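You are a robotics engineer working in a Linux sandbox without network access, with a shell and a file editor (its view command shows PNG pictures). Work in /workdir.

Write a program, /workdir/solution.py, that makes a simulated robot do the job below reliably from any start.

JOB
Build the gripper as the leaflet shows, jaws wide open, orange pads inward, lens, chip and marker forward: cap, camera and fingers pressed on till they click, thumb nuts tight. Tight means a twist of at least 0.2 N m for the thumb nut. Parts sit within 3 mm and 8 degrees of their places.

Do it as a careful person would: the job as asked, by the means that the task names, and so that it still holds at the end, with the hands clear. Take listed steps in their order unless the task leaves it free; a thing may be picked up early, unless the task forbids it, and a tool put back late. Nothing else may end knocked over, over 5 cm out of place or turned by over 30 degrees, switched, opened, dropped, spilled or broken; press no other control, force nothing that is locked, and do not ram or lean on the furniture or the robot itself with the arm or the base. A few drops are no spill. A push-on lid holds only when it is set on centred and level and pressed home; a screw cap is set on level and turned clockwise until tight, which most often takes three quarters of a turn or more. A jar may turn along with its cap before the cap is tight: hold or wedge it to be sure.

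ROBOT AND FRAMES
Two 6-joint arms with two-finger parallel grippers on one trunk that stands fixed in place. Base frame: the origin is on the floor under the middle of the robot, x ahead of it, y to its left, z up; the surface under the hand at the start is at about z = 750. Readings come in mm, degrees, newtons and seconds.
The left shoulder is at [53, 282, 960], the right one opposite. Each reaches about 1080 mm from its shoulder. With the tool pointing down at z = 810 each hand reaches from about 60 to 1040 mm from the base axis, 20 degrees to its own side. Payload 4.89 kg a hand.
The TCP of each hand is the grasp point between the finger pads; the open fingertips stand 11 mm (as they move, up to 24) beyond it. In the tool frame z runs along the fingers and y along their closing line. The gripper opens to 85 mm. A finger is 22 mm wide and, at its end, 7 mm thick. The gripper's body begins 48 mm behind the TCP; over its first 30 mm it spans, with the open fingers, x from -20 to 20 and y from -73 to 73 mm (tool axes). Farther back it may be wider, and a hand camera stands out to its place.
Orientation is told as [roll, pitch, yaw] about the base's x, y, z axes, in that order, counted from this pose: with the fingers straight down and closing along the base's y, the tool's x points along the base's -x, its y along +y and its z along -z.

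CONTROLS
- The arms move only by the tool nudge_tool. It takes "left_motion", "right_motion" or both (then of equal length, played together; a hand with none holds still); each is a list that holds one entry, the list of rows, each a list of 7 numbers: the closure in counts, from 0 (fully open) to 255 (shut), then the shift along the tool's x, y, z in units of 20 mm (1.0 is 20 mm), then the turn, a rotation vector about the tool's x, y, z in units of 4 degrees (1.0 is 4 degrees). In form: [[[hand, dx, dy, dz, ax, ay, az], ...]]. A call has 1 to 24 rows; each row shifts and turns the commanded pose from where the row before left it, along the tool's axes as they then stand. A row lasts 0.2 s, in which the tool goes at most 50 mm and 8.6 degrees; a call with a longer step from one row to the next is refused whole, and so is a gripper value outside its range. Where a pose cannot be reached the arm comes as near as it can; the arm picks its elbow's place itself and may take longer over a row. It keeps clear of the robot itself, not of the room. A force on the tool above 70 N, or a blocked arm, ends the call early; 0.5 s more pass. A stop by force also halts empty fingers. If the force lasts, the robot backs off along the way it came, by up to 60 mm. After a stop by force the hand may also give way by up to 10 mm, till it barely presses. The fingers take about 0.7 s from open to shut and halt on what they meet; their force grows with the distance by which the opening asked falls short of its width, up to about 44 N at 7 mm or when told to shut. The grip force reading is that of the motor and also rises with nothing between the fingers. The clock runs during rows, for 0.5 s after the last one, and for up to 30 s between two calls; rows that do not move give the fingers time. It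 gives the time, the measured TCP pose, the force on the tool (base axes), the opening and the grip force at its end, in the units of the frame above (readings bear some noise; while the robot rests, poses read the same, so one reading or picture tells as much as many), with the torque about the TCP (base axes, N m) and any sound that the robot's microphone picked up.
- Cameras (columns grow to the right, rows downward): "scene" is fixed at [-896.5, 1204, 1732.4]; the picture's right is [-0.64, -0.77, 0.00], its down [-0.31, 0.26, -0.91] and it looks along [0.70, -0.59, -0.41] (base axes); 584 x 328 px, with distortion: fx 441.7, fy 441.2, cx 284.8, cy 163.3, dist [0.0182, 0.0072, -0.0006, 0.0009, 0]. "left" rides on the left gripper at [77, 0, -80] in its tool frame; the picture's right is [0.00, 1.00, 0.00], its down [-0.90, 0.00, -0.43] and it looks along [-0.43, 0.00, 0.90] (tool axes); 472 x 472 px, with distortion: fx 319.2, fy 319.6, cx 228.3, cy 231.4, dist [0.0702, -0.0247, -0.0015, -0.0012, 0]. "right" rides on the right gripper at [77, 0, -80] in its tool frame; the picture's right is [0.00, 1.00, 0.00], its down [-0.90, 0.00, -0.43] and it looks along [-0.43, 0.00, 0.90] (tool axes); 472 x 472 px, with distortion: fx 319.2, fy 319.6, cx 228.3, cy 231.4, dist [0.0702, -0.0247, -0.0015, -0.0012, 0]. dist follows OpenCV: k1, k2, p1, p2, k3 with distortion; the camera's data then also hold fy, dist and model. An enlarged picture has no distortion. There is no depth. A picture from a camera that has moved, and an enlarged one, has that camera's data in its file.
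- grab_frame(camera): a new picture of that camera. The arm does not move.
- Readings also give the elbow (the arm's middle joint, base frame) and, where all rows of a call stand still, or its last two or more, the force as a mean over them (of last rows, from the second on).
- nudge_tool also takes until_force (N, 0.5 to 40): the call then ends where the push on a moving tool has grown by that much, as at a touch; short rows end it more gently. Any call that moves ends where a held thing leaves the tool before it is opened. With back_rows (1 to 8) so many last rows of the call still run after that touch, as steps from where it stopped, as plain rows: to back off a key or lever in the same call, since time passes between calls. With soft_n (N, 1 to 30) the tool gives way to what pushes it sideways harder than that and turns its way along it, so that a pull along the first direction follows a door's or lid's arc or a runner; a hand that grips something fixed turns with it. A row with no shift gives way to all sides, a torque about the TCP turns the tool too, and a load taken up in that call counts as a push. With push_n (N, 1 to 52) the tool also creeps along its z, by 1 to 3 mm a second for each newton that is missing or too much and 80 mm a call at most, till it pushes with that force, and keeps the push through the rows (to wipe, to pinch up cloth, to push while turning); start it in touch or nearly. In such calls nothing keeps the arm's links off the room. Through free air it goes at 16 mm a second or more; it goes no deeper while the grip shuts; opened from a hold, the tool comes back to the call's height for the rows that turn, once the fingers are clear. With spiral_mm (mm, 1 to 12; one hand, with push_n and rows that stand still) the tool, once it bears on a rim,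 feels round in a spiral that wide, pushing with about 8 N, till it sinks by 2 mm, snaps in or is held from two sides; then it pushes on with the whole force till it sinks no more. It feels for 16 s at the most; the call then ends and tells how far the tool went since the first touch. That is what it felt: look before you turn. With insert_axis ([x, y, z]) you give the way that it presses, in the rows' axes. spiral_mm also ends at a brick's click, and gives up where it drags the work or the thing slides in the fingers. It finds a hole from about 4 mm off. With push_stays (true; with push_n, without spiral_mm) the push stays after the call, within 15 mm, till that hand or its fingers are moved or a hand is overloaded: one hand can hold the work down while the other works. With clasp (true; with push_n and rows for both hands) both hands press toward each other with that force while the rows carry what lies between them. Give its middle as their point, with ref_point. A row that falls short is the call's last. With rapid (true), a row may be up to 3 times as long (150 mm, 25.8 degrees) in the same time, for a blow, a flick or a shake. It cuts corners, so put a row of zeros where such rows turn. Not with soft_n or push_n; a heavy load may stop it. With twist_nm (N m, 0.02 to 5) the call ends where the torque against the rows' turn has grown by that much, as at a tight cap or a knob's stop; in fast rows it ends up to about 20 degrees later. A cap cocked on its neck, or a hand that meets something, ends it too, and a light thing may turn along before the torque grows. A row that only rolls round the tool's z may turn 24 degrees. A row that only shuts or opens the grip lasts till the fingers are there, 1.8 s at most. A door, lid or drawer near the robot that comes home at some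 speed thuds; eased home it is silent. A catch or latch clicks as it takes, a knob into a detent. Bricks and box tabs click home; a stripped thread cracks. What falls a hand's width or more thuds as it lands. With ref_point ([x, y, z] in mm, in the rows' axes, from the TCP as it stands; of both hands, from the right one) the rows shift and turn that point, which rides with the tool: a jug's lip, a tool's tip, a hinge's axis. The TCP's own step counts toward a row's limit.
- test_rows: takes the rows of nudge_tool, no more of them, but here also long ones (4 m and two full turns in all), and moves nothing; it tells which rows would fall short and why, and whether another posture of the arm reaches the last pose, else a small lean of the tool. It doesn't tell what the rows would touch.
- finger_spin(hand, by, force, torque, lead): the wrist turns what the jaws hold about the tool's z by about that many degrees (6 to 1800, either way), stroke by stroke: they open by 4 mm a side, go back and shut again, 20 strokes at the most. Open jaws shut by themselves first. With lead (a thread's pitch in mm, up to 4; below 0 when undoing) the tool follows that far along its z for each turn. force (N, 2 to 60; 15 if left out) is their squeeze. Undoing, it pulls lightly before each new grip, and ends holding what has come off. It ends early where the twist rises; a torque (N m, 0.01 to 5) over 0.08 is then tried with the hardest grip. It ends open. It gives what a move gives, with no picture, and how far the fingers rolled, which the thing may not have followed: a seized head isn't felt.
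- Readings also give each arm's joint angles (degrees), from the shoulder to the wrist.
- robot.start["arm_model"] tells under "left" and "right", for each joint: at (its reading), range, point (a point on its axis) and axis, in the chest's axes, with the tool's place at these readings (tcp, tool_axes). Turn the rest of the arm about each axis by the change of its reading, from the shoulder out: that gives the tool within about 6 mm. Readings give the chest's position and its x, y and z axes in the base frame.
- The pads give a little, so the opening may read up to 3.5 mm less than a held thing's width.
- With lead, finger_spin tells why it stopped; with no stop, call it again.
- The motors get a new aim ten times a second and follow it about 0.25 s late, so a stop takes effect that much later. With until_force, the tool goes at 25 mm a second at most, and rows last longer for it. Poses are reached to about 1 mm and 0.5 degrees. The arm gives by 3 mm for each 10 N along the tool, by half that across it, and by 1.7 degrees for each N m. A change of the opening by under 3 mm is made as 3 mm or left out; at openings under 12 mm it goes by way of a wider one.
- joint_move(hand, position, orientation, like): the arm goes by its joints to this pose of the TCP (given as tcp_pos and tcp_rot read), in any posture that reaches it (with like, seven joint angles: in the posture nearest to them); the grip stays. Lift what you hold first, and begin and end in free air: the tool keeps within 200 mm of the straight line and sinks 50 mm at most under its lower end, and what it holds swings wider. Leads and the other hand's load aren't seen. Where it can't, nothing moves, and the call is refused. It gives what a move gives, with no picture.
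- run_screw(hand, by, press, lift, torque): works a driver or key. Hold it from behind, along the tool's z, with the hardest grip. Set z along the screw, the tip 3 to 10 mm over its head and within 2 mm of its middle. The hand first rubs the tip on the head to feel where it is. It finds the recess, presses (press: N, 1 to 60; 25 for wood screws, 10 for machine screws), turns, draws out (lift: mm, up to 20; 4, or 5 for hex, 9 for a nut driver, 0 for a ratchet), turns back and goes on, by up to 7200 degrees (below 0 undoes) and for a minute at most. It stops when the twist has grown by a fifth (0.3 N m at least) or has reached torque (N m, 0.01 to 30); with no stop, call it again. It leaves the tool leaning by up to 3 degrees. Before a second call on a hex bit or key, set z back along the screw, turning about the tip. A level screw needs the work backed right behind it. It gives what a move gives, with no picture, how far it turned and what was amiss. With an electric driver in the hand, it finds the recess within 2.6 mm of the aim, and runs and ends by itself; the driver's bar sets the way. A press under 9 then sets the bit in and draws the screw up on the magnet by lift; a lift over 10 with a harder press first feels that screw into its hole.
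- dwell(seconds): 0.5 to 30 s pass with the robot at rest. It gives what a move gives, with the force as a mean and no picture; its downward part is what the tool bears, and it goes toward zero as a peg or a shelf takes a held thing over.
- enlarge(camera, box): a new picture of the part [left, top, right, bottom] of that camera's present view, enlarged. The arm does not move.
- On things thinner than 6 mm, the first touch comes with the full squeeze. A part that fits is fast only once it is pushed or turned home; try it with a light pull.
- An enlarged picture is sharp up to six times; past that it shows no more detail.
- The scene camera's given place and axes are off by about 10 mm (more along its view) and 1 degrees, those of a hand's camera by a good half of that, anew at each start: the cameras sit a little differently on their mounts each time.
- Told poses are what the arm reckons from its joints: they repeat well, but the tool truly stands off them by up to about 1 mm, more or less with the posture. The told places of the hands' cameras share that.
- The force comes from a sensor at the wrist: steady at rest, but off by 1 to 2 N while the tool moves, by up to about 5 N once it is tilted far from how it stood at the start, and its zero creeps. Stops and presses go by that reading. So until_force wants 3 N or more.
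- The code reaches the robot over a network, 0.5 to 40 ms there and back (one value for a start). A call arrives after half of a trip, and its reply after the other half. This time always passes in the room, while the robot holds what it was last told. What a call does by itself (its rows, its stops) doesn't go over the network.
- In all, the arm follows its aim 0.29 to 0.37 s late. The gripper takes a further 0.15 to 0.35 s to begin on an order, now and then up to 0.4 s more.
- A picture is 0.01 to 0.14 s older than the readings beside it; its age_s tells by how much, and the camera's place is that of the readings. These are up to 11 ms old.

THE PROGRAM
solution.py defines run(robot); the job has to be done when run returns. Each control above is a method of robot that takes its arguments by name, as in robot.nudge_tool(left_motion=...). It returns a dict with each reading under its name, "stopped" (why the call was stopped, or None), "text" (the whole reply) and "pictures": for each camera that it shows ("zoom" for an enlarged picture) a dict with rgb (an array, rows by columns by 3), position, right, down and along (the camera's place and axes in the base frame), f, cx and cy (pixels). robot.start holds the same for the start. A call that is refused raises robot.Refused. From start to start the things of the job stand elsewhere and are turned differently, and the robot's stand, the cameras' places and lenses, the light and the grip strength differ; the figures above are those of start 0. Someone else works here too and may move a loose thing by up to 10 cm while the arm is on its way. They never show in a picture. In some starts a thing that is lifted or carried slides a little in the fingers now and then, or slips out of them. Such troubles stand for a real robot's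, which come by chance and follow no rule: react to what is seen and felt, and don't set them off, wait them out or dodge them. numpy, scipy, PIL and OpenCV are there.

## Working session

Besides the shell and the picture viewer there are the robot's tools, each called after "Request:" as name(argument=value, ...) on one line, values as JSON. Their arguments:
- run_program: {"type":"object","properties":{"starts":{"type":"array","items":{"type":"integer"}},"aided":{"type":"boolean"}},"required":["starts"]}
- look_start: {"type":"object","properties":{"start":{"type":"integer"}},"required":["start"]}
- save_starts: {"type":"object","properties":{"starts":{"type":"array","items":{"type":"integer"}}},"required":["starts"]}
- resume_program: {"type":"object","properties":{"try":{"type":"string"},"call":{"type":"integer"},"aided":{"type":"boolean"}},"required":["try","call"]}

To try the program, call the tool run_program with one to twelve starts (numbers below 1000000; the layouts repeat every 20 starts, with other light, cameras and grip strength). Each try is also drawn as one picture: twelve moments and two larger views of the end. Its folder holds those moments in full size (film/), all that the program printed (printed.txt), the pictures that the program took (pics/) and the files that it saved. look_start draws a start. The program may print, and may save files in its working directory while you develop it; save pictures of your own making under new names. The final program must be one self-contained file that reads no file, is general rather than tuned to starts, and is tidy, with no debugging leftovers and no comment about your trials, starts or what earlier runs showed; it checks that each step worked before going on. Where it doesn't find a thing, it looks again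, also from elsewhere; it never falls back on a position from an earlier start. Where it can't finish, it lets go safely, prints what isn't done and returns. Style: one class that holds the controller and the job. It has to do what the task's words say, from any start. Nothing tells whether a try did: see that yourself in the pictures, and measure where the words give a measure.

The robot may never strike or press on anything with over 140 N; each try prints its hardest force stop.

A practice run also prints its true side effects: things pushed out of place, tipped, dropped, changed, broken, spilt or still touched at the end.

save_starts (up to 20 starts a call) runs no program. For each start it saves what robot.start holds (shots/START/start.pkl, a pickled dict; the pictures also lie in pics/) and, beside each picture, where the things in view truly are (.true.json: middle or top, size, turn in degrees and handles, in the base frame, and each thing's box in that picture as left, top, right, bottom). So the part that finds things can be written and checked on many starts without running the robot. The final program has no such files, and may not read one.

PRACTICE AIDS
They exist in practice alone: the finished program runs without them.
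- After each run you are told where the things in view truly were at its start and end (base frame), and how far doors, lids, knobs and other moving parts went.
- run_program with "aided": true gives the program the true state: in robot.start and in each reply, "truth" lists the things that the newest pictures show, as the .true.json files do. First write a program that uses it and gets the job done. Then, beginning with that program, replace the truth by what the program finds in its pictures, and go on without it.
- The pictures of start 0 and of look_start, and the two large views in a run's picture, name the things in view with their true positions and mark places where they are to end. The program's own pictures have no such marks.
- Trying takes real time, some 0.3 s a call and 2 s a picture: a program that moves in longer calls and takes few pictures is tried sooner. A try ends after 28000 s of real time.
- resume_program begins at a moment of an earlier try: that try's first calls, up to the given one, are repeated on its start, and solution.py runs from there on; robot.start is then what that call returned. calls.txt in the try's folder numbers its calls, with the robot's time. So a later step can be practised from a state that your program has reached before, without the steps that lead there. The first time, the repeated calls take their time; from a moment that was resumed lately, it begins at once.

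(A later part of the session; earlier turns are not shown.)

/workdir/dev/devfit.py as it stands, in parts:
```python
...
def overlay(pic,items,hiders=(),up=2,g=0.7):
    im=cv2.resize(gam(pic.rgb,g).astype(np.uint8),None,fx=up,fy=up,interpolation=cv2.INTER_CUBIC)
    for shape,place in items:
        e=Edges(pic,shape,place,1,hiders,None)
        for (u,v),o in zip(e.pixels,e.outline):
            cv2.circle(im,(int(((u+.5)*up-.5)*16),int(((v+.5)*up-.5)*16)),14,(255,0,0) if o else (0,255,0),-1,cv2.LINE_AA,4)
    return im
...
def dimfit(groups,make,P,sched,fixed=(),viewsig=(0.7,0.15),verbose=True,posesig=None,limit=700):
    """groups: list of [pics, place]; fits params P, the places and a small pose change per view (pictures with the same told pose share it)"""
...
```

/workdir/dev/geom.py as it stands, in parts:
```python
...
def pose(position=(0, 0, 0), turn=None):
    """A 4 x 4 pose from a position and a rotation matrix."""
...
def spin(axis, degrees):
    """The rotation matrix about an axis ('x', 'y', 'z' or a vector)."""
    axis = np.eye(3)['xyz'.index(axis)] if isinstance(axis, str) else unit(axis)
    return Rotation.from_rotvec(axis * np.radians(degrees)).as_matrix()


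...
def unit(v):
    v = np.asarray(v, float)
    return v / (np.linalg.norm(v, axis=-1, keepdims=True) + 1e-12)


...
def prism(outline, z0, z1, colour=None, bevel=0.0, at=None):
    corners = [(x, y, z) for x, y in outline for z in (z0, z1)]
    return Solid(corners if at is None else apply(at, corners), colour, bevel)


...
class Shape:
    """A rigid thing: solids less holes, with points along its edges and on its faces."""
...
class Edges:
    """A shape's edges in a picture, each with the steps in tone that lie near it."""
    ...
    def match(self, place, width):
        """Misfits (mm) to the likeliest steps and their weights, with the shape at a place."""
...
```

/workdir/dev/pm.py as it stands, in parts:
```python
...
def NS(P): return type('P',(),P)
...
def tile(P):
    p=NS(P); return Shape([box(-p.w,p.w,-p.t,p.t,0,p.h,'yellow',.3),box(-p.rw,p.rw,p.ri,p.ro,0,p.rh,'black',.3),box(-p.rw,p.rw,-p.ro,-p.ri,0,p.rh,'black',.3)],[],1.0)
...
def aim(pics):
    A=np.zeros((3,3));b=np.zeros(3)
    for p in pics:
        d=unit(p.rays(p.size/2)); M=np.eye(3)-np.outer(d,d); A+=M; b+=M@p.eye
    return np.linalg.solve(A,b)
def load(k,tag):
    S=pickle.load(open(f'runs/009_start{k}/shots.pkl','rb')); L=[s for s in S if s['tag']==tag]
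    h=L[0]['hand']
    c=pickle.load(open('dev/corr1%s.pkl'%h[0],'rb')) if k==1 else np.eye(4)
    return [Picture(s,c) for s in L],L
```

View /workdir/pics/a.png

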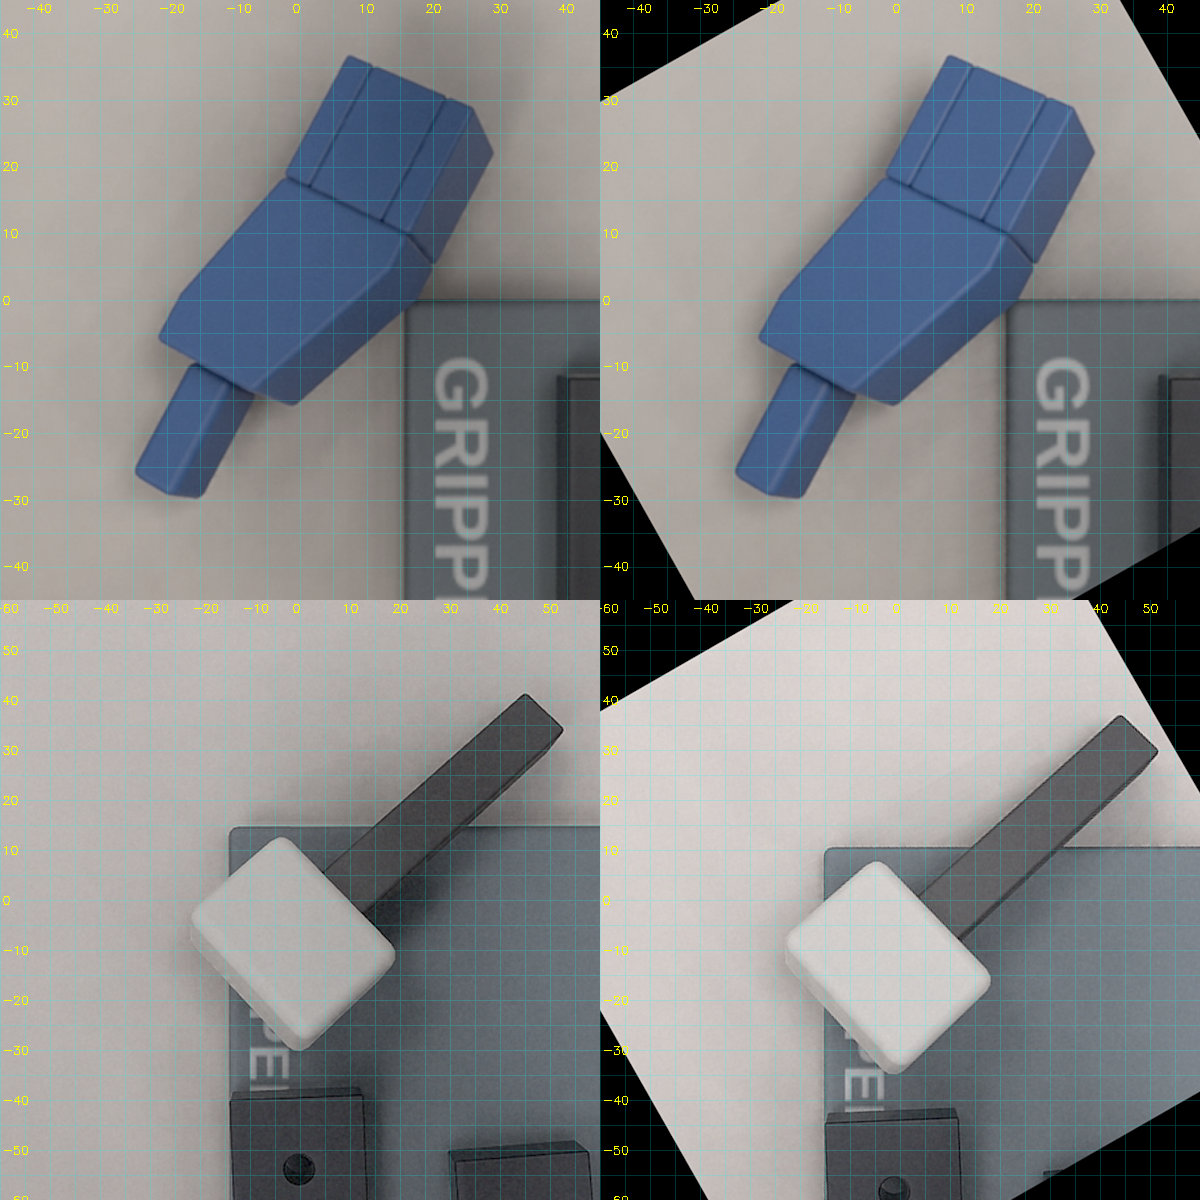

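```bash
cd /workdir && cat > dev/t5.py <<'E'
from pm import *
ims=[]
SCH=[(4,1.6)]*4+[(2,.7)]*4+[(1.2,.3)]*3+[(1,.15)]*3
def axes(x,z):
    z=unit(z); x=unit(np.array(x)-z*np.dot(x,z)); return np.array([x,np.cross(z,x),z]).T
def run(pics,mk,P,place,fixed=(),vs=(.3,.05),show=(1,4,2)):
    G=[[pics,place]]
    dimfit(G,mk,P,[(6,2.5)]*5+[(3,1.2)]*4,fixed=list(P),viewsig=vs,verbose=False)
    P=dimfit(G,mk,P,SCH,fixed=fixed,viewsig=vs)
    print(G[0][1][:3])
    for i in show: ims.append(overlay(pics[i],[(mk(P),G[0][1])]))
    return P,G[0][1]
pics,L=load(1,'finger')
run(pics,finger,dict(a=11,b=11,z1=20,z2=26,z3=52,z4=46,x0=-17,x1=-1,px=-9,qx=4,qy=6,h=72),pose((483,-89.5,765),axes((.8,-.42,.42),(-.47,-.88,0))))
def camera(P):
    p=NS(P); A=pose((0,0,p.lz),spin('x',90))
    return Shape([box(-p.q,p.q,-p.q,p.q,0,p.z0,'black',.4),box(-p.w,p.w,p.y0,p.y1,p.z0,p.h,'white',2.2),rod(p.lr,-p.y0,p.ly,'black',.3,at=A)],[],1.)
pics,L=load(4,'camera')
for p in pics: p.pose=p.told@pose((0,0,0))
run(pics,camera,dict(q=6,z0=60,w=17,y0=-14,y1=10,h=86,lz=73,lr=8,ly=20),pose((650,-247,756),axes((.66,-.75,0),(-.72,-.63,.3))),vs=(2,.3))
def motor(P):
    p=NS(P); o=[(i*a,j*b) for i in (1,-1) for j in (1,-1) for a,b in ((p.w,p.c),(p.c,p.w))]
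    return Shape([prism(o,0,p.z1,'steel',.3),prism(o,p.z1,p.z2,'black'),prism(o,p.z2,p.z3,'steel',.3),box(-p.q,p.q,-p.q,p.q,p.z3,p.z4,'steel',.3),peg(p.r,p.z4,p.h,p.rt,p.pt,'steel')],[],1.)
pics,L=load(2,'motor'); c=aim(pics); T=[t for s in L for t in s['truth']]; t=min(T,key=lambda t:np.linalg.norm(np.array(t['centre'])-c)); print(t)
best=None
P=dict(w=21,c=16.5,z1=4,z2=20,z3=24,q=4,z4=36,r=3,h=45,rt=2,pt=1.4)
for d in range(0,360,45):
    pl=pose(t['centre'],spin((np.cos(np.radians(d)),np.sin(np.radians(d)),0),t['tilt'])@spin('z',t['yaw']))@pose((0,0,-22.5))
    sh=motor(P); sc=np.mean([Edges(p,sh,pl,3).match(pl,1.5)[1].mean() for p in pics])
    if best is None or sc>best[0]: best=(sc,pl)
run(pics,motor,P,best[1],fixed=('w',),vs=(2,.3))
sm(ims,'pics/a.png',3,472)
E
rm -f pics/*.png; python3 dev/t5.py
```

```text
score 0.83 a=11.00 b=10.88 z1=21.40 z2=26.72 z3=51.84 z4=43.92 x0=-16.82 x1=0.90 px=-7.96 qx=3.84 qy=6.74 h=71.64
[[  0.842  -0.271  -0.466 483.361]
 [ -0.429   0.187  -0.884 -88.618]
 [  0.326   0.944   0.041 763.978]]
score 0.71 q=5.71 z0=60.22 w=16.38 y0=-13.83 y1=9.29 h=85.51 lz=74.02 lr=6.96 ly=21.60
[[   0.685    0.088   -0.723  646.396]
 [  -0.713    0.282   -0.642 -248.287]
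 [   0.147    0.955    0.256  762.956]]
{'name': 'gear motor', 'centre': [557.0, 376.0, 777.0], 'size': [42.0, 42.0, 45.0], 'yaw': -120.0, 'tilt': 13, 'foot_top_z': [749.0, 805.0]}
score 0.71 c=17.69 z1=5.02 z2=19.35 z3=24.60 q=3.84 z4=37.42 r=3.08 h=46.10 rt=1.84 pt=1.26
[[ -0.503   0.864   0.005 554.955]
 [ -0.843  -0.492   0.218 371.112]
 [  0.191   0.105   0.976 754.701]]
```

View /workdir/pics/a.png

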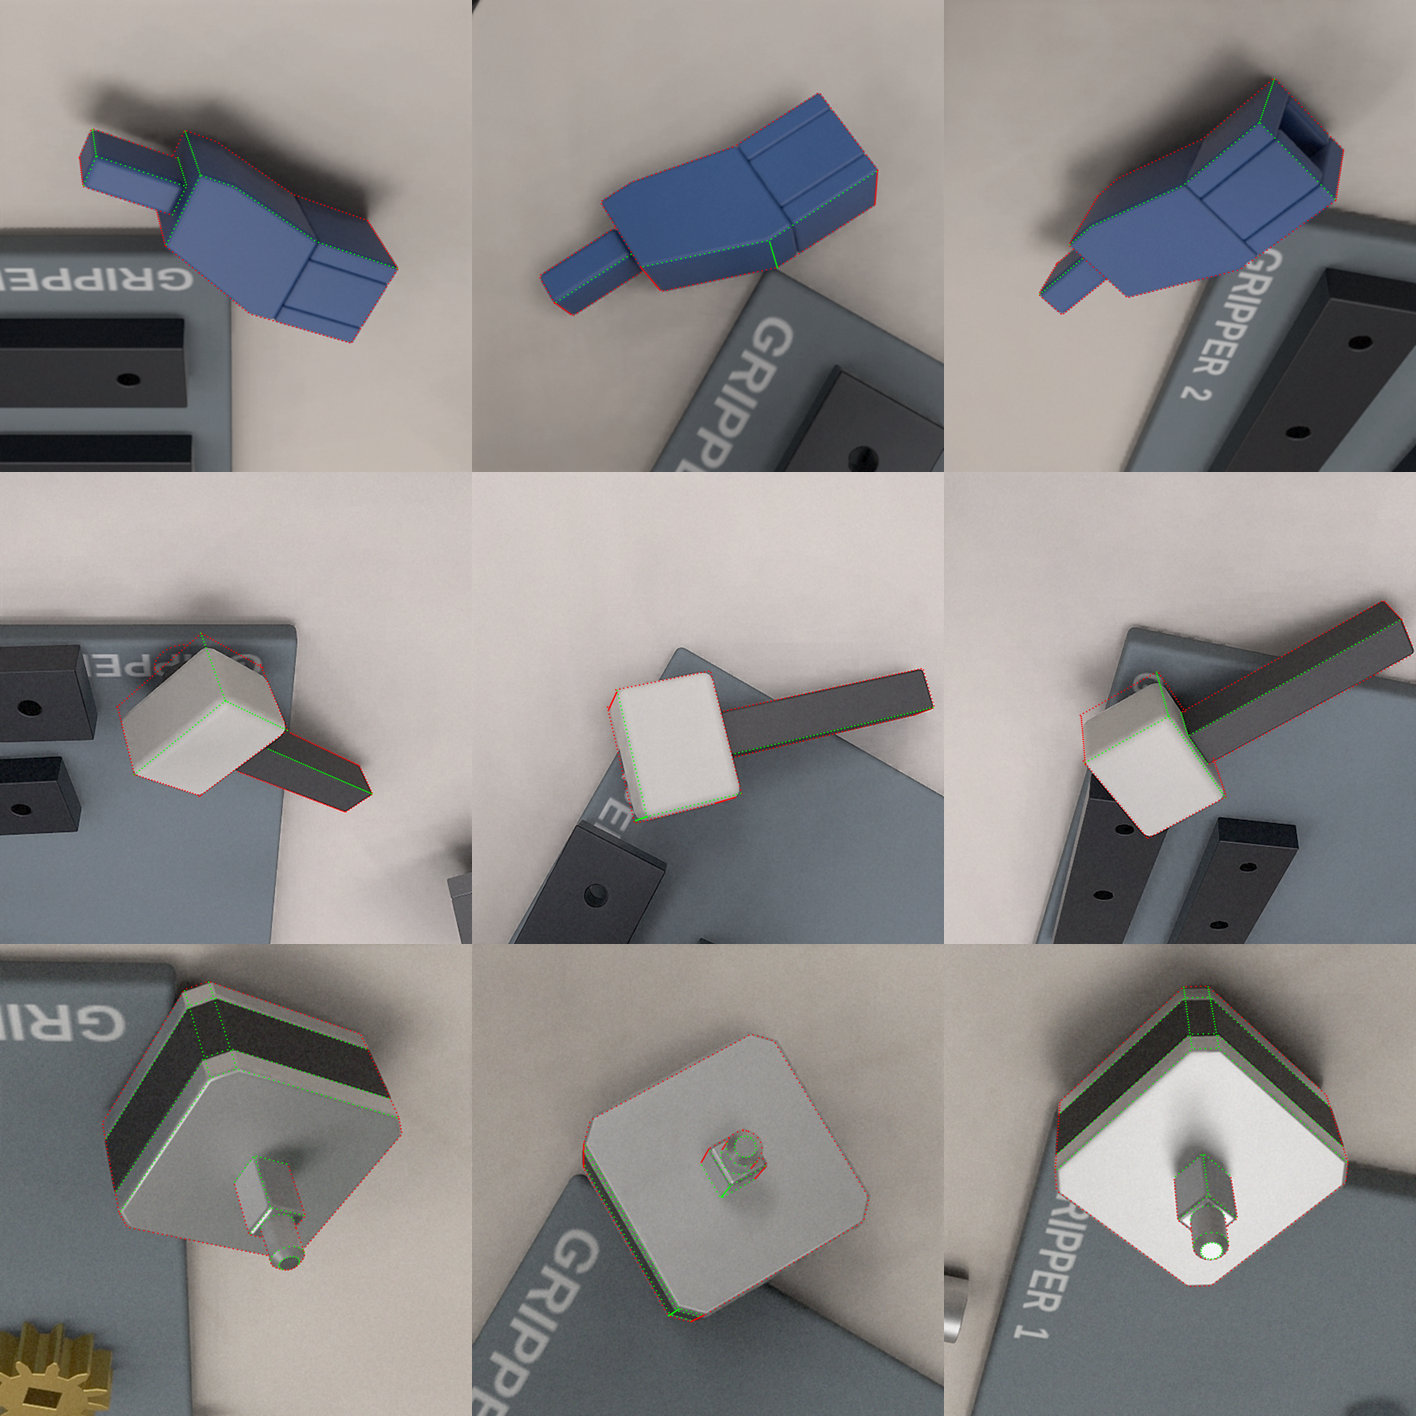

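```bash
mkdir -p /workdir/src && cd /workdir && cat > src/a_geom.py <<'E'
"""Builds the rack-and-pinion gripper of the leaflet with two arms.

Every part has a small solid model. The hand cameras find the parts by fitting the
models' edges and colours to their pictures, and the same models serve to choose
grasps, to keep the hands clear of the room and to check each finished step.
Lengths are in mm and angles in degrees; poses are 4 x 4 matrices.
"""
from functools import lru_cache
from itertools import product
from types import SimpleNamespace as Record

import cv2
import numpy as np
from scipy.optimize import least_squares
from scipy.spatial import ConvexHull
from scipy.spatial.transform import Rotation

UP = np.array([0.0, 0.0, 1.0])


# ------------------------------------------------------------------ poses

def pose(position=(0, 0, 0), turn=None):
    out = np.eye(4)
    out[:3, 3] = position
    if turn is not None:
        out[:3, :3] = turn
    return out


def unit(v):
    v = np.asarray(v, float)
    return v / (np.linalg.norm(v, axis=-1, keepdims=True) + 1e-12)


def dot(a, b):
    return np.sum(a * b, axis=-1)


def turned(axis, degrees):
    """The pose that turns about an axis: 'x', 'y', 'z' or a vector."""
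    x, y, z = np.eye(3)['xyz'.index(axis)] if isinstance(axis, str) else unit(axis)
    cross, angle = np.array([[0, -z, y], [z, 0, -x], [-y, x, 0]]), np.radians(degrees)
    return pose(turn=np.eye(3) + np.sin(angle) * cross + (1 - np.cos(angle)) * cross @ cross)


def aligning(start, end):
    """The least turn that takes one direction to another."""
    start, end = unit(start), unit(end)
    axis = np.cross(start, end)
    if np.linalg.norm(axis) < 1e-6:
        axis = np.cross(start, np.roll(start, 1) + [0.0, 0.0, 1e-9])
    return turned(axis, angle(start, end))


def angle(a, b):
    return np.degrees(np.arccos(np.clip(dot(unit(a), unit(b)), -1, 1)))


def inverse(t):
    return pose(-t[:3, :3].T @ t[:3, 3], t[:3, :3].T)


def apply(t, points):
    return np.asarray(points, float) @ t[:3, :3].T + t[:3, 3]


def rotvec(t):
    return Rotation.from_matrix(t[:3, :3]).as_rotvec()


def nudged(t, step, about=None):
    """A pose after a shift and a turn (radians) in the outer axes, about a point."""
    about = t[:3, 3] if about is None else about
    turn = turned(step[3:], np.degrees(np.linalg.norm(step[3:])))
    return pose(about + step[:3]) @ turn @ pose(-about) @ t


def change(start, end, point=(0, 0, 0)):
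    """The step of nudged() from one pose to another, for a point that rides with them."""
    return np.r_[apply(end, point) - apply(start, point), rotvec(end @ inverse(start))]


def gap(start, end, point=(0, 0, 0)):
    """How far two poses lie apart, in mm and in degrees."""
    step = change(start, end, point)
    return np.linalg.norm(step[:3]), np.degrees(np.linalg.norm(step[3:]))


def lifted(t, height):
    return pose(UP * height) @ t


# ------------------------------------------------------------------ shapes

def solid(corners, colour=None, bevel=0.0):
    """A convex piece of a shape."""
    corners = np.asarray(corners, float)
    hull = ConvexHull(corners)
    _, first, face = np.unique(np.round(hull.equations, 5) + 0.0, axis=0, return_index=True, return_inverse=True)
    normals = hull.equations[:, :3]
    edges = [(*corners[np.delete(hull.simplices[i], k)], normals[i], normals[j])
             for i, neighbours in enumerate(hull.neighbors) for k, j in enumerate(neighbours)
             if i < j and face.flat[i] != face.flat[j]]
    return Record(corners=corners, colour=colour, bevel=bevel, planes=hull.equations[first],
                  triangles=corners[hull.simplices], normals=normals, edges=edges)


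def prism(outline, z0, z1, colour=None, bevel=0.0, at=np.eye(4)):
    return solid(apply(at, [(x, y, z) for x, y in outline for z in (z0, z1)]), colour, bevel)


def box(x0, x1, y0, y1, z0, z1, colour=None, bevel=0.0, at=np.eye(4)):
    return prism([(x0, y0), (x1, y0), (x1, y1), (x0, y1)], z0, z1, colour, bevel, at)


def ring(radius, sides):
    angles = np.arange(sides) * 2 * np.pi / sides
    return radius * np.c_[np.cos(angles), np.sin(angles)]


def rod(radius, z0, z1, colour=None, bevel=0.0, at=np.eye(4)):
    return prism(ring(radius, 36 if radius > 5 else 20), z0, z1, colour, bevel, at)


def peg(radius, z0, z1, colour, at=np.eye(4)):
    """A rod with a tapered end."""
    levels = (radius, z0), (radius, z1 - 1.3), (radius - 1.1, z1)
    return solid(apply(at, [(*p, z) for r, z in levels for p in ring(r, 20)]), colour)


def shape(solids, holes=(), spacing=1.0):
    """A rigid thing, made of solids less holes, with points along its edges and on its faces."""
    pieces = list(solids) + list(holes)
    corners = np.vstack([piece.corners for piece in solids])
    middle = (corners.min(0) + corners.max(0)) / 2
    form = Record(pieces=pieces, count=len(solids), planes=np.vstack([piece.planes for piece in pieces]),
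                  starts=np.cumsum([0] + [len(piece.planes) for piece in pieces[:-1]]), spacing=spacing,
                  corners=corners, middle=middle, radius=np.linalg.norm(corners - middle, axis=1).max())
    form.edges = edge_points(form)
    form.faces = face_points(form)
    return form


def depths(form, points):
    return np.maximum.reduceat(points @ form.planes[:, :3].T + form.planes[:, 3], form.starts, axis=1)


def distance(form, points):
    """At least how far the points lie outside a shape's solids (negative: inside)."""
    return depths(form, points)[:, :form.count].min(1)


def owner(form, points):
    """The number of the last solid that holds each point, or -1."""
    inside = depths(form, points) < 0
    last = (inside[:, :form.count] * np.arange(1, form.count + 1)).max(1) - 1
    return np.where(inside[:, form.count:].any(1), -1, last)


def edge_points(form):
    """Points on the creases of a shape and on the seams between its colours."""
    rows = []
    for number, piece in enumerate(form.pieces):
        for a, b, n1, n2 in piece.edges:
            count = max(1, round(np.linalg.norm(b - a) / form.spacing))
            rest = np.r_[unit(b - a), n1, n2, piece.bevel, number >= form.count]
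            rows.append(np.c_[a + np.outer((np.arange(count) + 0.5) / count, b - a), np.tile(rest, (count, 1))])
    point, tangent, n1, n2, bevel, hole = np.split(np.vstack(rows), [3, 6, 9, 12, 13], axis=1)
    cosine = dot(n1, n2)[:, None]
    off1, off2 = unit(n1 - cosine * n2), unit(n2 - cosine * n1)
    around = np.array([owner(form, point + 0.04 * (i * off1 + j * off2)) for j in (-1, 1) for i in (-1, 1)]).T
    filled = around >= 0
    count = filled.sum(1)
    colours = np.unique([str(piece.colour) for piece in form.pieces], return_inverse=True)[1][around]
    seam = (count == 2) & (np.where(filled, colours, -1).max(1) != np.where(filled, colours, 99).min(1))
    on_first = filled[:, 0] & filled[:, 2] | filled[:, 1] & filled[:, 3]
    flat = np.where(on_first[:, None], n1, n2) * np.where(filled[:, :1], 1, -1)
    odd = np.where(count == 1, filled.argmax(1), filled.argmin(1))
    sense = np.where(count == 1, 1, -1)
    n1 = np.where(seam[:, None], flat, n1 * (sense * np.where(odd % 2 == 0, 1, -1))[:, None])
    n2 = np.where(seam[:, None], flat, n2 * (sense * np.where(odd < 2, 1, -1))[:, None])
    smooth = (cosine[:, 0] > 0.94) & ~seam
    keep = np.flatnonzero(np.where(smooth, (count == 1) & (hole[:, 0] == 0), (count % 2 == 1) | seam))
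    keep = keep[np.sort(np.unique(np.round(point[keep] / (0.3 * form.spacing)), axis=0, return_index=True)[1])]
    return Record(point=point[keep], tangent=tangent[keep], n1=n1[keep], n2=n2[keep], convex=count[keep] == 1,
                  smooth=smooth[keep], bevel=(bevel[:, 0] * ((count == 1) & ~smooth))[keep])


def face_points(form):
    """Points spread over the outside of a shape, with their normals and colours."""
    triangles = np.vstack([piece.triangles for piece in form.pieces[:form.count]])
    normals = np.vstack([piece.normals for piece in form.pieces[:form.count]])
    sides = triangles[:, 1:] - triangles[:, :1]
    areas = np.cumsum(np.linalg.norm(np.cross(sides[:, 0], sides[:, 1]), axis=1)) / 2
    index = np.arange(int(areas[-1] / (2 * form.spacing) ** 2))
    which = np.searchsorted(areas, (index + 0.5) * areas[-1] / len(index))
    shares = np.outer(index, [0.7548777, 0.5698403]) % 1
    shares = np.where(shares.sum(1, keepdims=True) > 1, 1 - shares, shares)
    point, normal = triangles[which, 0] + np.einsum('nk,nki->ni', shares, sides[which]), normals[which]
    inner = owner(form, point - 0.02 * normal)
    keep = (inner >= 0) & (owner(form, point + 0.02 * normal) < 0)
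    colour = np.array([str(piece.colour) for piece in form.pieces])[inner[keep]]
    return Record(point=point[keep], normal=normal[keep], colour=colour)


def hides(form, points, eye):
    """Which of the points a shape hides from the eye, all in its own frame."""
    height = points @ form.planes[:, :3].T + form.planes[:, 3]
    rate = form.planes[:, :3] @ eye + form.planes[:, 3] - height
    crossing = -height / np.where(np.abs(rate) < 1e-9, 1e-9, rate)
    enter = np.maximum.reduceat(np.where(rate <= -1e-9, crossing, 0), form.starts, axis=1).clip(0)
    leave = np.minimum.reduceat(np.where(rate > -1e-9, crossing, 1), form.starts, axis=1).clip(max=1)
    n = form.count
    hit = leave[:, :n] > enter[:, :n] + 1e-4
    for k in range(n, len(form.pieces)):
        hit &= (enter[:, k, None] > enter[:, :n] + 1e-3) | (leave[:, k, None] < leave[:, :n] - 1e-3)
    return hit.any(1)


def thinned(index, limit):
    return index if len(index) <= limit else index[np.linspace(0, len(index) - 1, limit).astype(int)]


def edges_from(form, eye, limit):
    """The edge points that the eye sees, the way across each, and how much it is rounded off."""
    edges = form.edges
    ray = unit(eye - edges.point)
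    face1, face2 = dot(ray, edges.n1), dot(ray, edges.n2)
    outline = edges.convex & (face1 * face2 <= 0)
    index = thinned(np.flatnonzero(outline | (~edges.smooth & (np.minimum(face1, face2) > 0))), limit)
    outward = unit(edges.n1[index] + edges.n2[index])
    seen = ~hides(form, edges.point[index] + 0.1 * outward, eye)
    index, outward = index[seen], outward[seen]
    across = unit(np.cross(edges.tangent[index], ray[index]))
    across *= np.where(dot(across, outward) < 0, -1, 1)[:, None]
    bevel = edges.bevel[index, None]
    axis = edges.point[index] - bevel * outward / dot(outward, edges.n1[index])[:, None]
    points = axis + bevel * np.where(outline[index, None], across, outward)
    return points, across, np.where(outline[index], 0.05, 0.1 + 0.4 * bevel[:, 0])


def faces_from(form, eye, limit):
    """The face points that the eye sees, and their colours."""
    faces = form.faces
    index = thinned(np.flatnonzero(dot(unit(eye - faces.point), faces.normal) > 0.3), limit)
    index = index[~hides(form, faces.point[index] + 0.1 * faces.normal[index], eye)]
    return faces.point[index], faces.colour[index]


E
cat > src/b_parts.py <<'E'
# ------------------------------------------------------------------ the parts
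# Each stands on its own origin with z up, as it does in the finished gripper.
# The body's x runs along the racks and its front, with the card holders, faces -y.

HALVES = np.eye(4), turned('z', 180)


def body_shape():
    solids = [rod(68, 0, 14, 'steel'), box(-85, 85, -52, 52, 14, 22, 'grey', 0.4),
              box(-10.6, 10.6, 52, 73.6, 24, 46, 'black', 0.4)]
    for half, side in product(HALVES, (1, -1)):
        solids += [box(21.7, 45, 13.2 * side, 21.7 * side, 22, 46, 'grey', 0.4, half),
                   box(26.3, 85, 29.4 * side, 52 * side, 46, 59, 'grey', 0.4, half),
                   peg(2.5, 59, 66, 'steel', half @ pose((45, 37 * side, 0)))]
    for half in HALVES:
        solids += [box(-85, 85, 21.7, 52, 22, 46, 'grey', 0.4, half), box(45, 85, -21.7, 21.7, 22, 46, 'grey', 0.4, half),
                   box(76, 85, -29.4, 29.4, 46, 59, 'grey', 0.4, half), box(50, 76, -12.4, -9.7, 46, 50, 'grey', 0.4, half),
                   peg(3, 46, 78, 'steel', half @ pose((0, 37, 0)))]
    for holder in pose((-45, 0, 0)), pose((45, 0, 0)):
        solids.append(box(-24.8, 24.8, -60.9, -52, 14, 21.5, 'black', 0.4, holder))
        for side in 1, -1:
            solids += [box(20.75 * side, 24.8 * side, -60.9, -52, 21.5, 46, 'black', 0.4, holder),
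                       box(16.8 * side, 20.75 * side, -60.9, -57.8, 21.5, 46, 'black', 0.4, holder)]
    return shape(solids, [box(-6.45, 6.45, 56.55, 69.45, 27, 46)], 1.5)


def motor_shape():
    outline = [(i * a, j * b) for i, j in product((1, -1), repeat=2) for a, b in ((21, 17.6), (17.6, 21))]
    return shape([prism(outline, 0, 5, 'steel', 0.3), prism(outline, 5, 19, 'black'), prism(outline, 19, 24, 'steel', 0.3),
                  box(-4, 4, -4, 4, 24, 36.5, 'steel', 0.3), peg(3, 36.5, 45, 'steel')])


def roller_shape():
    return shape([rod(7.85, 0, 12.3, 'steel', 0.3)], [rod(3.6, 0, 12.3)], 0.7)


def pinion_shape():
    tooth = [(10, -1.57), (14.6, -1.57), (17.3, -0.5), (17.3, 0.5), (14.6, 1.57), (10, 1.57)]
    teeth = [prism(tooth, 0, 12, 'gold', 0, turned('z', 30 * k)) for k in range(12)]
    return shape([rod(11.6, 0, 12, 'gold')] + teeth, [box(-4.6, 4.6, -4.6, 4.6, 0, 12)])


def rack_shape():
    tooth = [(-2.7, 18.4), (2.7, 18.4), (0.67, 12.8), (-0.67, 12.8)]
    teeth = [prism(tooth, 0, 12, 'beige', 0, pose((7.854 * k - 74.77, 0, 0))) for k in range(8)]
    return shape([box(-77, 12, 18.4, 28.3, 0, 12, 'beige', 0.4), box(-12, 12, -9, 18.4, 0, 12, 'beige', 0.4),
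                  box(-6, 6, -6, 6, 12, 32, 'beige', 1.0)] + teeth)


def cover_shape():
    holes = [rod(radius, 0, 9.8, at=pose((x, 0, 0))) for radius, x in ((3.3, -45), (3.9, 0), (3.3, 45))]
    return shape([box(-60, 60, -14, 14, 0, 9.8, 'black', 0.3)], holes)


def cap_shape():
    return shape([rod(10.5, 0, 7, 'red', 0.3), rod(10.5, 7, 14, 'red', 1.5)], [rod(3.4, 0, 8)], 0.7)


def nut_shape():
    return shape([rod(13.3, 5, 15, 'gold'), rod(9, 0, 5, 'gold')], [rod(3.3, 0, 15)], 0.7)


def camera_shape():
    lens = rod(7, 10, 18, 'black', 0.3, pose((0, 0, 75), turned('x', 90)[:3, :3]))
    return shape([box(-6, 6, -6, 6, 0, 62, 'black', 0.4), box(-17, 17, -10, 10, 62, 88, 'white', 2.2), lens])


def plate(colour):
    outline = [(-17.5, 0), (17.5, 0), (20, 2.5), (20, 54), (-20, 54), (-20, 2.5)]
    return prism(outline, -2, 2, colour, 0.3, turned('x', 90))


def tile_shape():
    return shape([plate('yellow'), box(-16, 16, -2.1, -2, 19, 51, 'white'), box(-12.5, 12.5, -2.2, -2.1, 22.5, 47.5, 'black')])


def card_shape():
    return shape([plate('green'), box(-8, 8, -4.5, -2, 25, 41, 'black'), box(-12, 2, -5, -2, 13, 19, 'steel')])


def finger_shape():
    outline = [(-11, 21.4), (11, 21.4), (11, 26.8), (1, 52), (-17, 52), (-17, 44)]
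    return shape([box(-11, 11, -11, 11, 0, 21.4, 'blue', 0.8), prism(outline, -11, 11, 'blue', 0.8, turned('x', 90)),
                  box(-12, -4, -7, 7, 52, 72, 'blue', 1.0)], [box(-6.5, 6.5, -6.5, 6.5, 0, 21)])


def tip_shape():
    return shape([box(-8.5, 8.5, -11.4, 11.4, 0, 21, 'black', 0.6), box(-8.5, 8.5, -11.2, 11.2, 21, 31, 'black', 2),
                  box(-11, -8.5, -10.6, 10.6, 1.5, 32, 'orange', 0.3), box(-8.5, -3, -10.6, 10.6, 31, 32, 'orange', 0.3)],
                 [box(-4.5, 4.5, -7.5, 7.5, 0, 20)], 0.7)


def jaw_shape():
    """One finger of the robot, from the middle of its pad's end; the pad faces -y."""
    knuckle = [(0, -37.5), (14, -36), (31, -45), (31, -64), (0, -64)]
    return shape([box(-11, 11, 0, 7, -37.5, 0, 'pad', 0.5), box(-7.5, 7.5, 7, 13.5, -37.5, -5, 'black'),
                  solid([(x, y, z) for x in (-15, 15) for y, z in knuckle], 'black')])


def palm_shape():
    """The rest of the hand, with its camera and the wrist, in the tool frame."""
    links = [solid(apply(half, [(x, y, z) for x in (-15, 15) for y, z in ((28, -22), (28, -48), (66, -48))])) for half in HALVES]
    return shape(links + [box(-20, 20, -73, 73, -90, -48), box(-64, 0, -22, 22, -130, -76), rod(42, -330, -78),
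                          box(0, 100, -22, 22, -125, -66)], spacing=6)


E
cat > /tmp/t.py <<'E'
import time
exec(open('src/a_geom.py').read()+open('src/b_parts.py').read())
for n in 'body motor roller pinion rack cover cap nut camera tile card finger tip jaw palm'.split():
    t=time.time(); s=globals()[n+'_shape'](); print(n,len(s.planes),len(s.edges.point),len(s.faces.point),round(time.time()-t,2))
E
python3 /tmp/t.py
```

```text
body 464 5734 9746 0.31
motor 78 1184 1967 0.02
roller 60 872 460 0.01
pinion 140 1344 858 0.03
rack 66 1260 2038 0.01
cover 72 752 2349 0.01
cap 98 1016 802 0.02
nut 98 1156 1098 0.02
camera 50 1024 1869 0.01
tile 20 634 1266 0.01
card 20 626 1332 0.0
finger 26 778 1546 0.01
tip 30 1094 1743 0.01
jaw 19 742 1853 0.01
palm 66 1793 824 0.01
```

```bash
cd /workdir && cat > /tmp/t.py <<'E'
import pickle
exec(open('src/a_geom.py').read())
np.set_printoptions(precision=4,suppress=True,linewidth=170)
for k in range(0,20,2):
    s=pickle.load(open(f'shots/{k}/start.pkl','rb'))
    for h in ('left','right'):
        p=s['pictures'][h]; C=pose(p['position'],np.array([p['right'],p['down'],p['along']]).T)
        T=pose(s[h+'_tcp_pos'],Rotation.from_euler('xyz',s[h+'_tcp_rot'],degrees=True).as_matrix()@np.diag([-1,1,-1]))
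        M=inverse(T)@C
        print(k,h[0],M[:3,3].round(1),M[:3,2],p['f'],s[h+'_tcp_pos'],s[h+'_tcp_rot'],s['chest position'] if h=='left' else s['chest axes'][0])
E
python3 /tmp/t.py
```

```text
0 l [ 77.3   0.7 -80. ] [-0.4304 -0.0002  0.9027] 319.2 [585.2, 256.9, 1008.4] [0.0, 0.0, 0.0] [0.1, 0.2, 959.8]
0 r [ 77.4  -0.1 -79.9] [-0.4304  0.0002  0.9027] 319.2 [674.8, -232.9, 1040.3] [0.0, 0.0, 0.0] [1.0, -0.0002, 0.0]
2 l [ 77.6  -0.1 -80.3] [-0.4293 -0.0012  0.9032] 319.2 [544.7, 253.8, 1053.2] [0.0, 0.0, 0.0] [0.0, 0.1, 960.0]
2 r [ 77.1  -0.2 -79.6] [-0.4304 -0.0005  0.9027] 319.2 [604.7, -183.0, 1041.2] [0.0, 0.1, 0.0] [1.0, -0.0002, 0.0]
4 l [ 77.4   0.9 -80.1] [-0.4296  0.0012  0.9031] 319.2 [604.7, 292.7, 1026.8] [0.0, -0.1, -0.1] [0.0, 0.1, 960.0]
4 r [ 77.6   0.  -79.4] [-0.4299  0.0007  0.9028] 319.2 [642.8, -263.3, 1084.3] [0.0, 0.0, 0.0] [1.0, -0.0002, 0.0]
6 l [ 77.6  -0.3 -79.9] [-0.4295 -0.0004  0.903 ] 319.2 [541.9, 415.2, 1044.1] [0.0, 0.0, 0.0] [-0.1, 0.0, 960.0]
6 r [ 77.1  -0.8 -79.8] [-0.4307  0.      0.9025] 319.2 [551.9, -98.0, 1093.7] [0.1, 0.0, 0.0] [1.0, -0.0002, 0.0]
8 l [ 76.8  -0.7 -80. ] [-0.43   -0.001   0.9028] 319.2 [705.2, 301.2, 1022.7] [0.0, 0.0, 0.0] [-0.0, -0.0, 960.2]
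8 r [ 76.3   0.1 -79.9] [-0.4291 -0.0002  0.9032] 319.2 [577.4, -230.1, 1100.8] [0.0, 0.0, 0.0] [1.0, -0.0002, 0.0]
10 l [ 76.   -0.3 -80.2] [-0.4295 -0.001   0.9031] 319.2 [584.9, 404.3, 1046.8] [0.0, 0.0, 0.0] [0.2, -0.0, 959.9]
10 r [ 76.4   0.7 -79.5] [-0.4304 -0.0021  0.9026] 319.2 [558.6, -45.9, 1073.0] [0.1, 0.0, 0.0] [1.0, -0.0002, 0.0]
12 l [ 76.9   0.6 -80.3] [-0.4313 -0.001   0.9022] 319.2 [470.6, 366.9, 1096.5] [0.0, -0.1, 0.1] [0.0, 0.2, 960.0]
12 r [ 77.3   0.2 -79.8] [-0.4329 -0.0018  0.9014] 319.2 [558.4, -48.3, 1055.2] [0.1, 0.0, 0.0] [1.0, -0.0002, 0.0]
14 l [ 77.1   0.6 -80.2] [-0.4306 -0.0012  0.9026] 319.2 [554.1, 247.2, 1043.6] [0.0, -0.1, 0.1] [0.2, 0.2, 960.0]
14 r [ 77.5   0.  -79.9] [-0.4312 -0.0009  0.9023] 319.2 [541.4, -300.3, 1090.1] [0.0, 0.0, 0.0] [1.0, -0.0002, 0.0]
16 l [ 77.2   0.5 -79.9] [-0.4315  0.0004  0.9022] 319.2 [602.5, 471.7, 1107.4] [0.0, 0.0, 0.0] [-0.2, -0.1, 960.0]
16 r [ 77.2  -0.1 -79.9] [-0.4317  0.0007  0.902 ] 319.2 [555.2, -76.1, 1054.6] [0.1, 0.0, -0.1] [1.0, -0.0002, 0.0]
18 l [ 76.2   0.1 -80.1] [-0.4321 -0.0019  0.9019] 319.2 [587.6, 292.7, 1116.0] [0.0, 0.0, 0.0] [0.1, 0.0, 960.0]
18 r [ 76.6   0.5 -79.5] [-0.4328 -0.0011  0.9015] 319.2 [576.4, -254.8, 1034.5] [-0.1, 0.0, 0.0] [1.0, -0.0002, 0.0]
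```

```bash
cd /workdir && cat > /tmp/t.py <<'E'
import pickle
exec(open('src/a_geom.py').read())
np.set_printoptions(precision=4,suppress=True,linewidth=170)
for f in ('runs/008_start1','runs/009_start2'):
  S=pickle.load(open(f+'/shots.pkl','rb')); last=None;n=0
  for p in S:
    s=p['read']; h=p['hand']
    if s[h+'_tcp_pos']==last: continue
    last=s[h+'_tcp_pos']; n+=1
    if n>12: break
    C=pose(p['position'],np.array([p['right'],p['down'],p['along']]).T)
    T=pose(s[h+'_tcp_pos'],Rotation.from_euler('xyz',s[h+'_tcp_rot'],degrees=True).as_matrix()@np.diag([-1,1,-1]))
    M=inverse(T)@C
    print(h[0],M[:3,3].round(2),M[:3,2],s[h+'_tcp_pos'],s[h+'_tcp_rot'])
E
python3 /tmp/t.py; head -c 1200 runs/009_start2/calls.txt; ls runs/009_start2 runs/009_start2/pics | head -20
```

```text
r [ 76.23   0.1  -80.15] [-0.4307  0.001   0.9026] [617.0, 59.1, 1023.7] [0.1, 24.9, 0.1]
r [ 76.54   0.19 -79.57] [-0.4314  0.0011  0.9021] [518.7, 59.3, 1017.0] [-0.1, 0.1, 0.1]
r [ 76.67   0.52 -79.66] [-0.4314  0.0015  0.9022] [527.2, 106.2, 939.4] [0.0, -15.0, -39.8]
r [ 77.24   0.52 -79.87] [-0.43    0.0015  0.9027] [567.1, 154.7, 924.6] [-0.1, -24.8, -79.8]
r [ 77.63   0.4  -80.09] [-0.4289  0.0016  0.9033] [620.6, 123.4, 939.2] [0.1, -15.1, -119.7]
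r [ 77.34   0.31 -79.39] [-0.4299  0.0007  0.9029] [567.0, 29.4, 923.7] [0.0, 25.1, -120.1]
r [ 76.43   0.24 -79.89] [-0.43    0.0011  0.9029] [605.7, 33.6, 924.3] [0.1, 25.0, -50.1]
r [ 76.19  -0.08 -80.02] [-0.4304 -0.0001  0.9026] [617.1, 59.3, 924.4] [-0.1, 24.8, 0.1]
r [ 76.4   -0.22 -79.53] [-0.4317  0.0023  0.902 ] [517.9, 4.1, 932.6] [0.1, -20.0, 40.0]
r [ 76.82  -0.25 -79.47] [-0.4315  0.      0.9021] [575.3, -37.3, 924.6] [0.0, -25.2, 85.2]
r [ 77.15  -0.61 -79.88] [-0.4294 -0.0007  0.9031] [622.8, 12.3, 945.1] [0.0, -10.3, 129.8]
r [ 76.88  -0.6  -79.52] [-0.4298 -0.0012  0.9029] [562.1, 85.3, 923.9] [-0.2, 24.9, 129.9]
l [ 77.46  -0.   -79.7 ] [-0.4298  0.0009  0.903 ] [546.9, 288.7, 853.2] [-0.1, 24.9, -0.1]
l [ 77.16   0.   -80.55] [-0.4298 -0.0008  0.9029] [467.4, 288.5, 847.7] [0.0, -22.1, 0.0]
l [ 76.96  -0.46 -80.25] [-0.4292 -0.0014  0.9032] [501.1, 333.2, 847.4] [0.2, -22.1, -74.7]
l [ 76.3   -0.37 -79.8 ] [-0.4311 -0.0005  0.9023] [543.6, 306.6, 852.7] [0.0, -15.2, -150.0]
l [ 77.26  -0.53 -80.2 ] [-0.4298 -0.0006  0.903 ] [530.0, 259.8, 853.2] [-0.1, 25.1, -60.2]
l [ 76.88   0.93 -80.35] [-0.4298 -0.0001  0.9029] [501.4, 244.7, 848.1] [-0.1, -22.0, 75.1]
l [ 76.51   0.62 -79.86] [-0.4313 -0.0003  0.9022] [543.3, 272.0, 853.0] [-0.2, -14.9, 149.8]
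l [ 77.38   0.82 -80.07] [-0.4307 -0.0006  0.9026] [515.5, 297.2, 859.2] [-0.1, 10.1, 75.1]
l [ 77.58  -0.03 -79.97] [-0.4292 -0.0002  0.9033] [608.6, 95.9, 866.6] [0.1, 24.9, 0.2]
l [ 77.7   -0.22 -80.25] [-0.4294  0.0005  0.9031] [528.3, 96.2, 861.6] [-0.3, -22.0, 0.0]
l [ 77.06  -0.59 -80.1 ] [-0.4298 -0.0007  0.903 ] [562.7, 140.3, 861.8] [0.0, -22.0, -74.9]
l [ 76.25  -0.37 -80.13] [-0.4302 -0.0008  0.9027] [604.5, 113.3, 867.0] [-0.1, -15.1, -150.1]
1 1.5 s nudge_tool
2 3.0 s nudge_tool
3 4.8 s nudge_tool
4 5.9 s dwell
5 5.9 s enlarge
6 7.8 s nudge_tool
7 8.8 s dwell
8 8.9 s enlarge
9 11.6 s nudge_tool
10 12.6 s dwell
11 12.6 s enlarge
12 15.3 s nudge_tool
13 16.4 s dwell
14 16.4 s enlarge
15 19.7 s nudge_tool
16 20.7 s dwell
17 20.8 s enlarge
18 25.0 s nudge_tool
19 26.1 s dwell
20 26.1 s enlarge
21 28.8 s nudge_tool
22 29.8 s dwell
23 29.9 s enlarge
24 32.5 s nudge_tool
25 33.6 s dwell
26 33.6 s enlarge
27 36.3 s nudge_tool
28 38.8 s nudge_tool
29 39.8 s dwell
30 39.9 s grab_frame
31 39.9 s enlarge
32 41.8 s nudge_tool
33 42.9 s dwell
34 42.9 s grab_frame
35 42.9 s enlarge
36 45.6 s nudge_tool
37 46.7 s dwell
38 46.7 s grab_frame
39 46.8 s enlarge
40 49.5 s nudge_tool
41 50.5 s dwell
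42 50.5 s grab_frame
43 50.6 s enlarge
44 53.9 s nudge_tool
45 54.9 s dwell
46 54.9 s grab_frame
47 55.0 s enlarge
48 59.3 s nudge_tool
49 60.3 s dwell
50 60.4 s grab_frame
51 60.4 s enlarge
52 63.1 s nudge_tool
53 64.1 s dwell
54 64.2 s grab_frame
55 64.2 s enlarge
56 66.9 s nudge_tool
57 67.9 s dwell
58 68.0 s grab_frame
59 68.0 s enlarge
60 70.7 s nudge_tool
61 72.2 s nudge_tool
62 73.2 s dwell
63 73.3 s grab_frame
64 73.3 s enlarge
65 75.2 sruns/009_start2:
calls.txt
film
film.png
log.txt
pics
printed.txt
shots.pkl
solution.py

runs/009_start2/pics:
000_left.json
000_left.png
000_right.json
000_right.png
000_scene.json
000_scene.png
006_zoom.json
006_zoom.png
009_zoom.json
```

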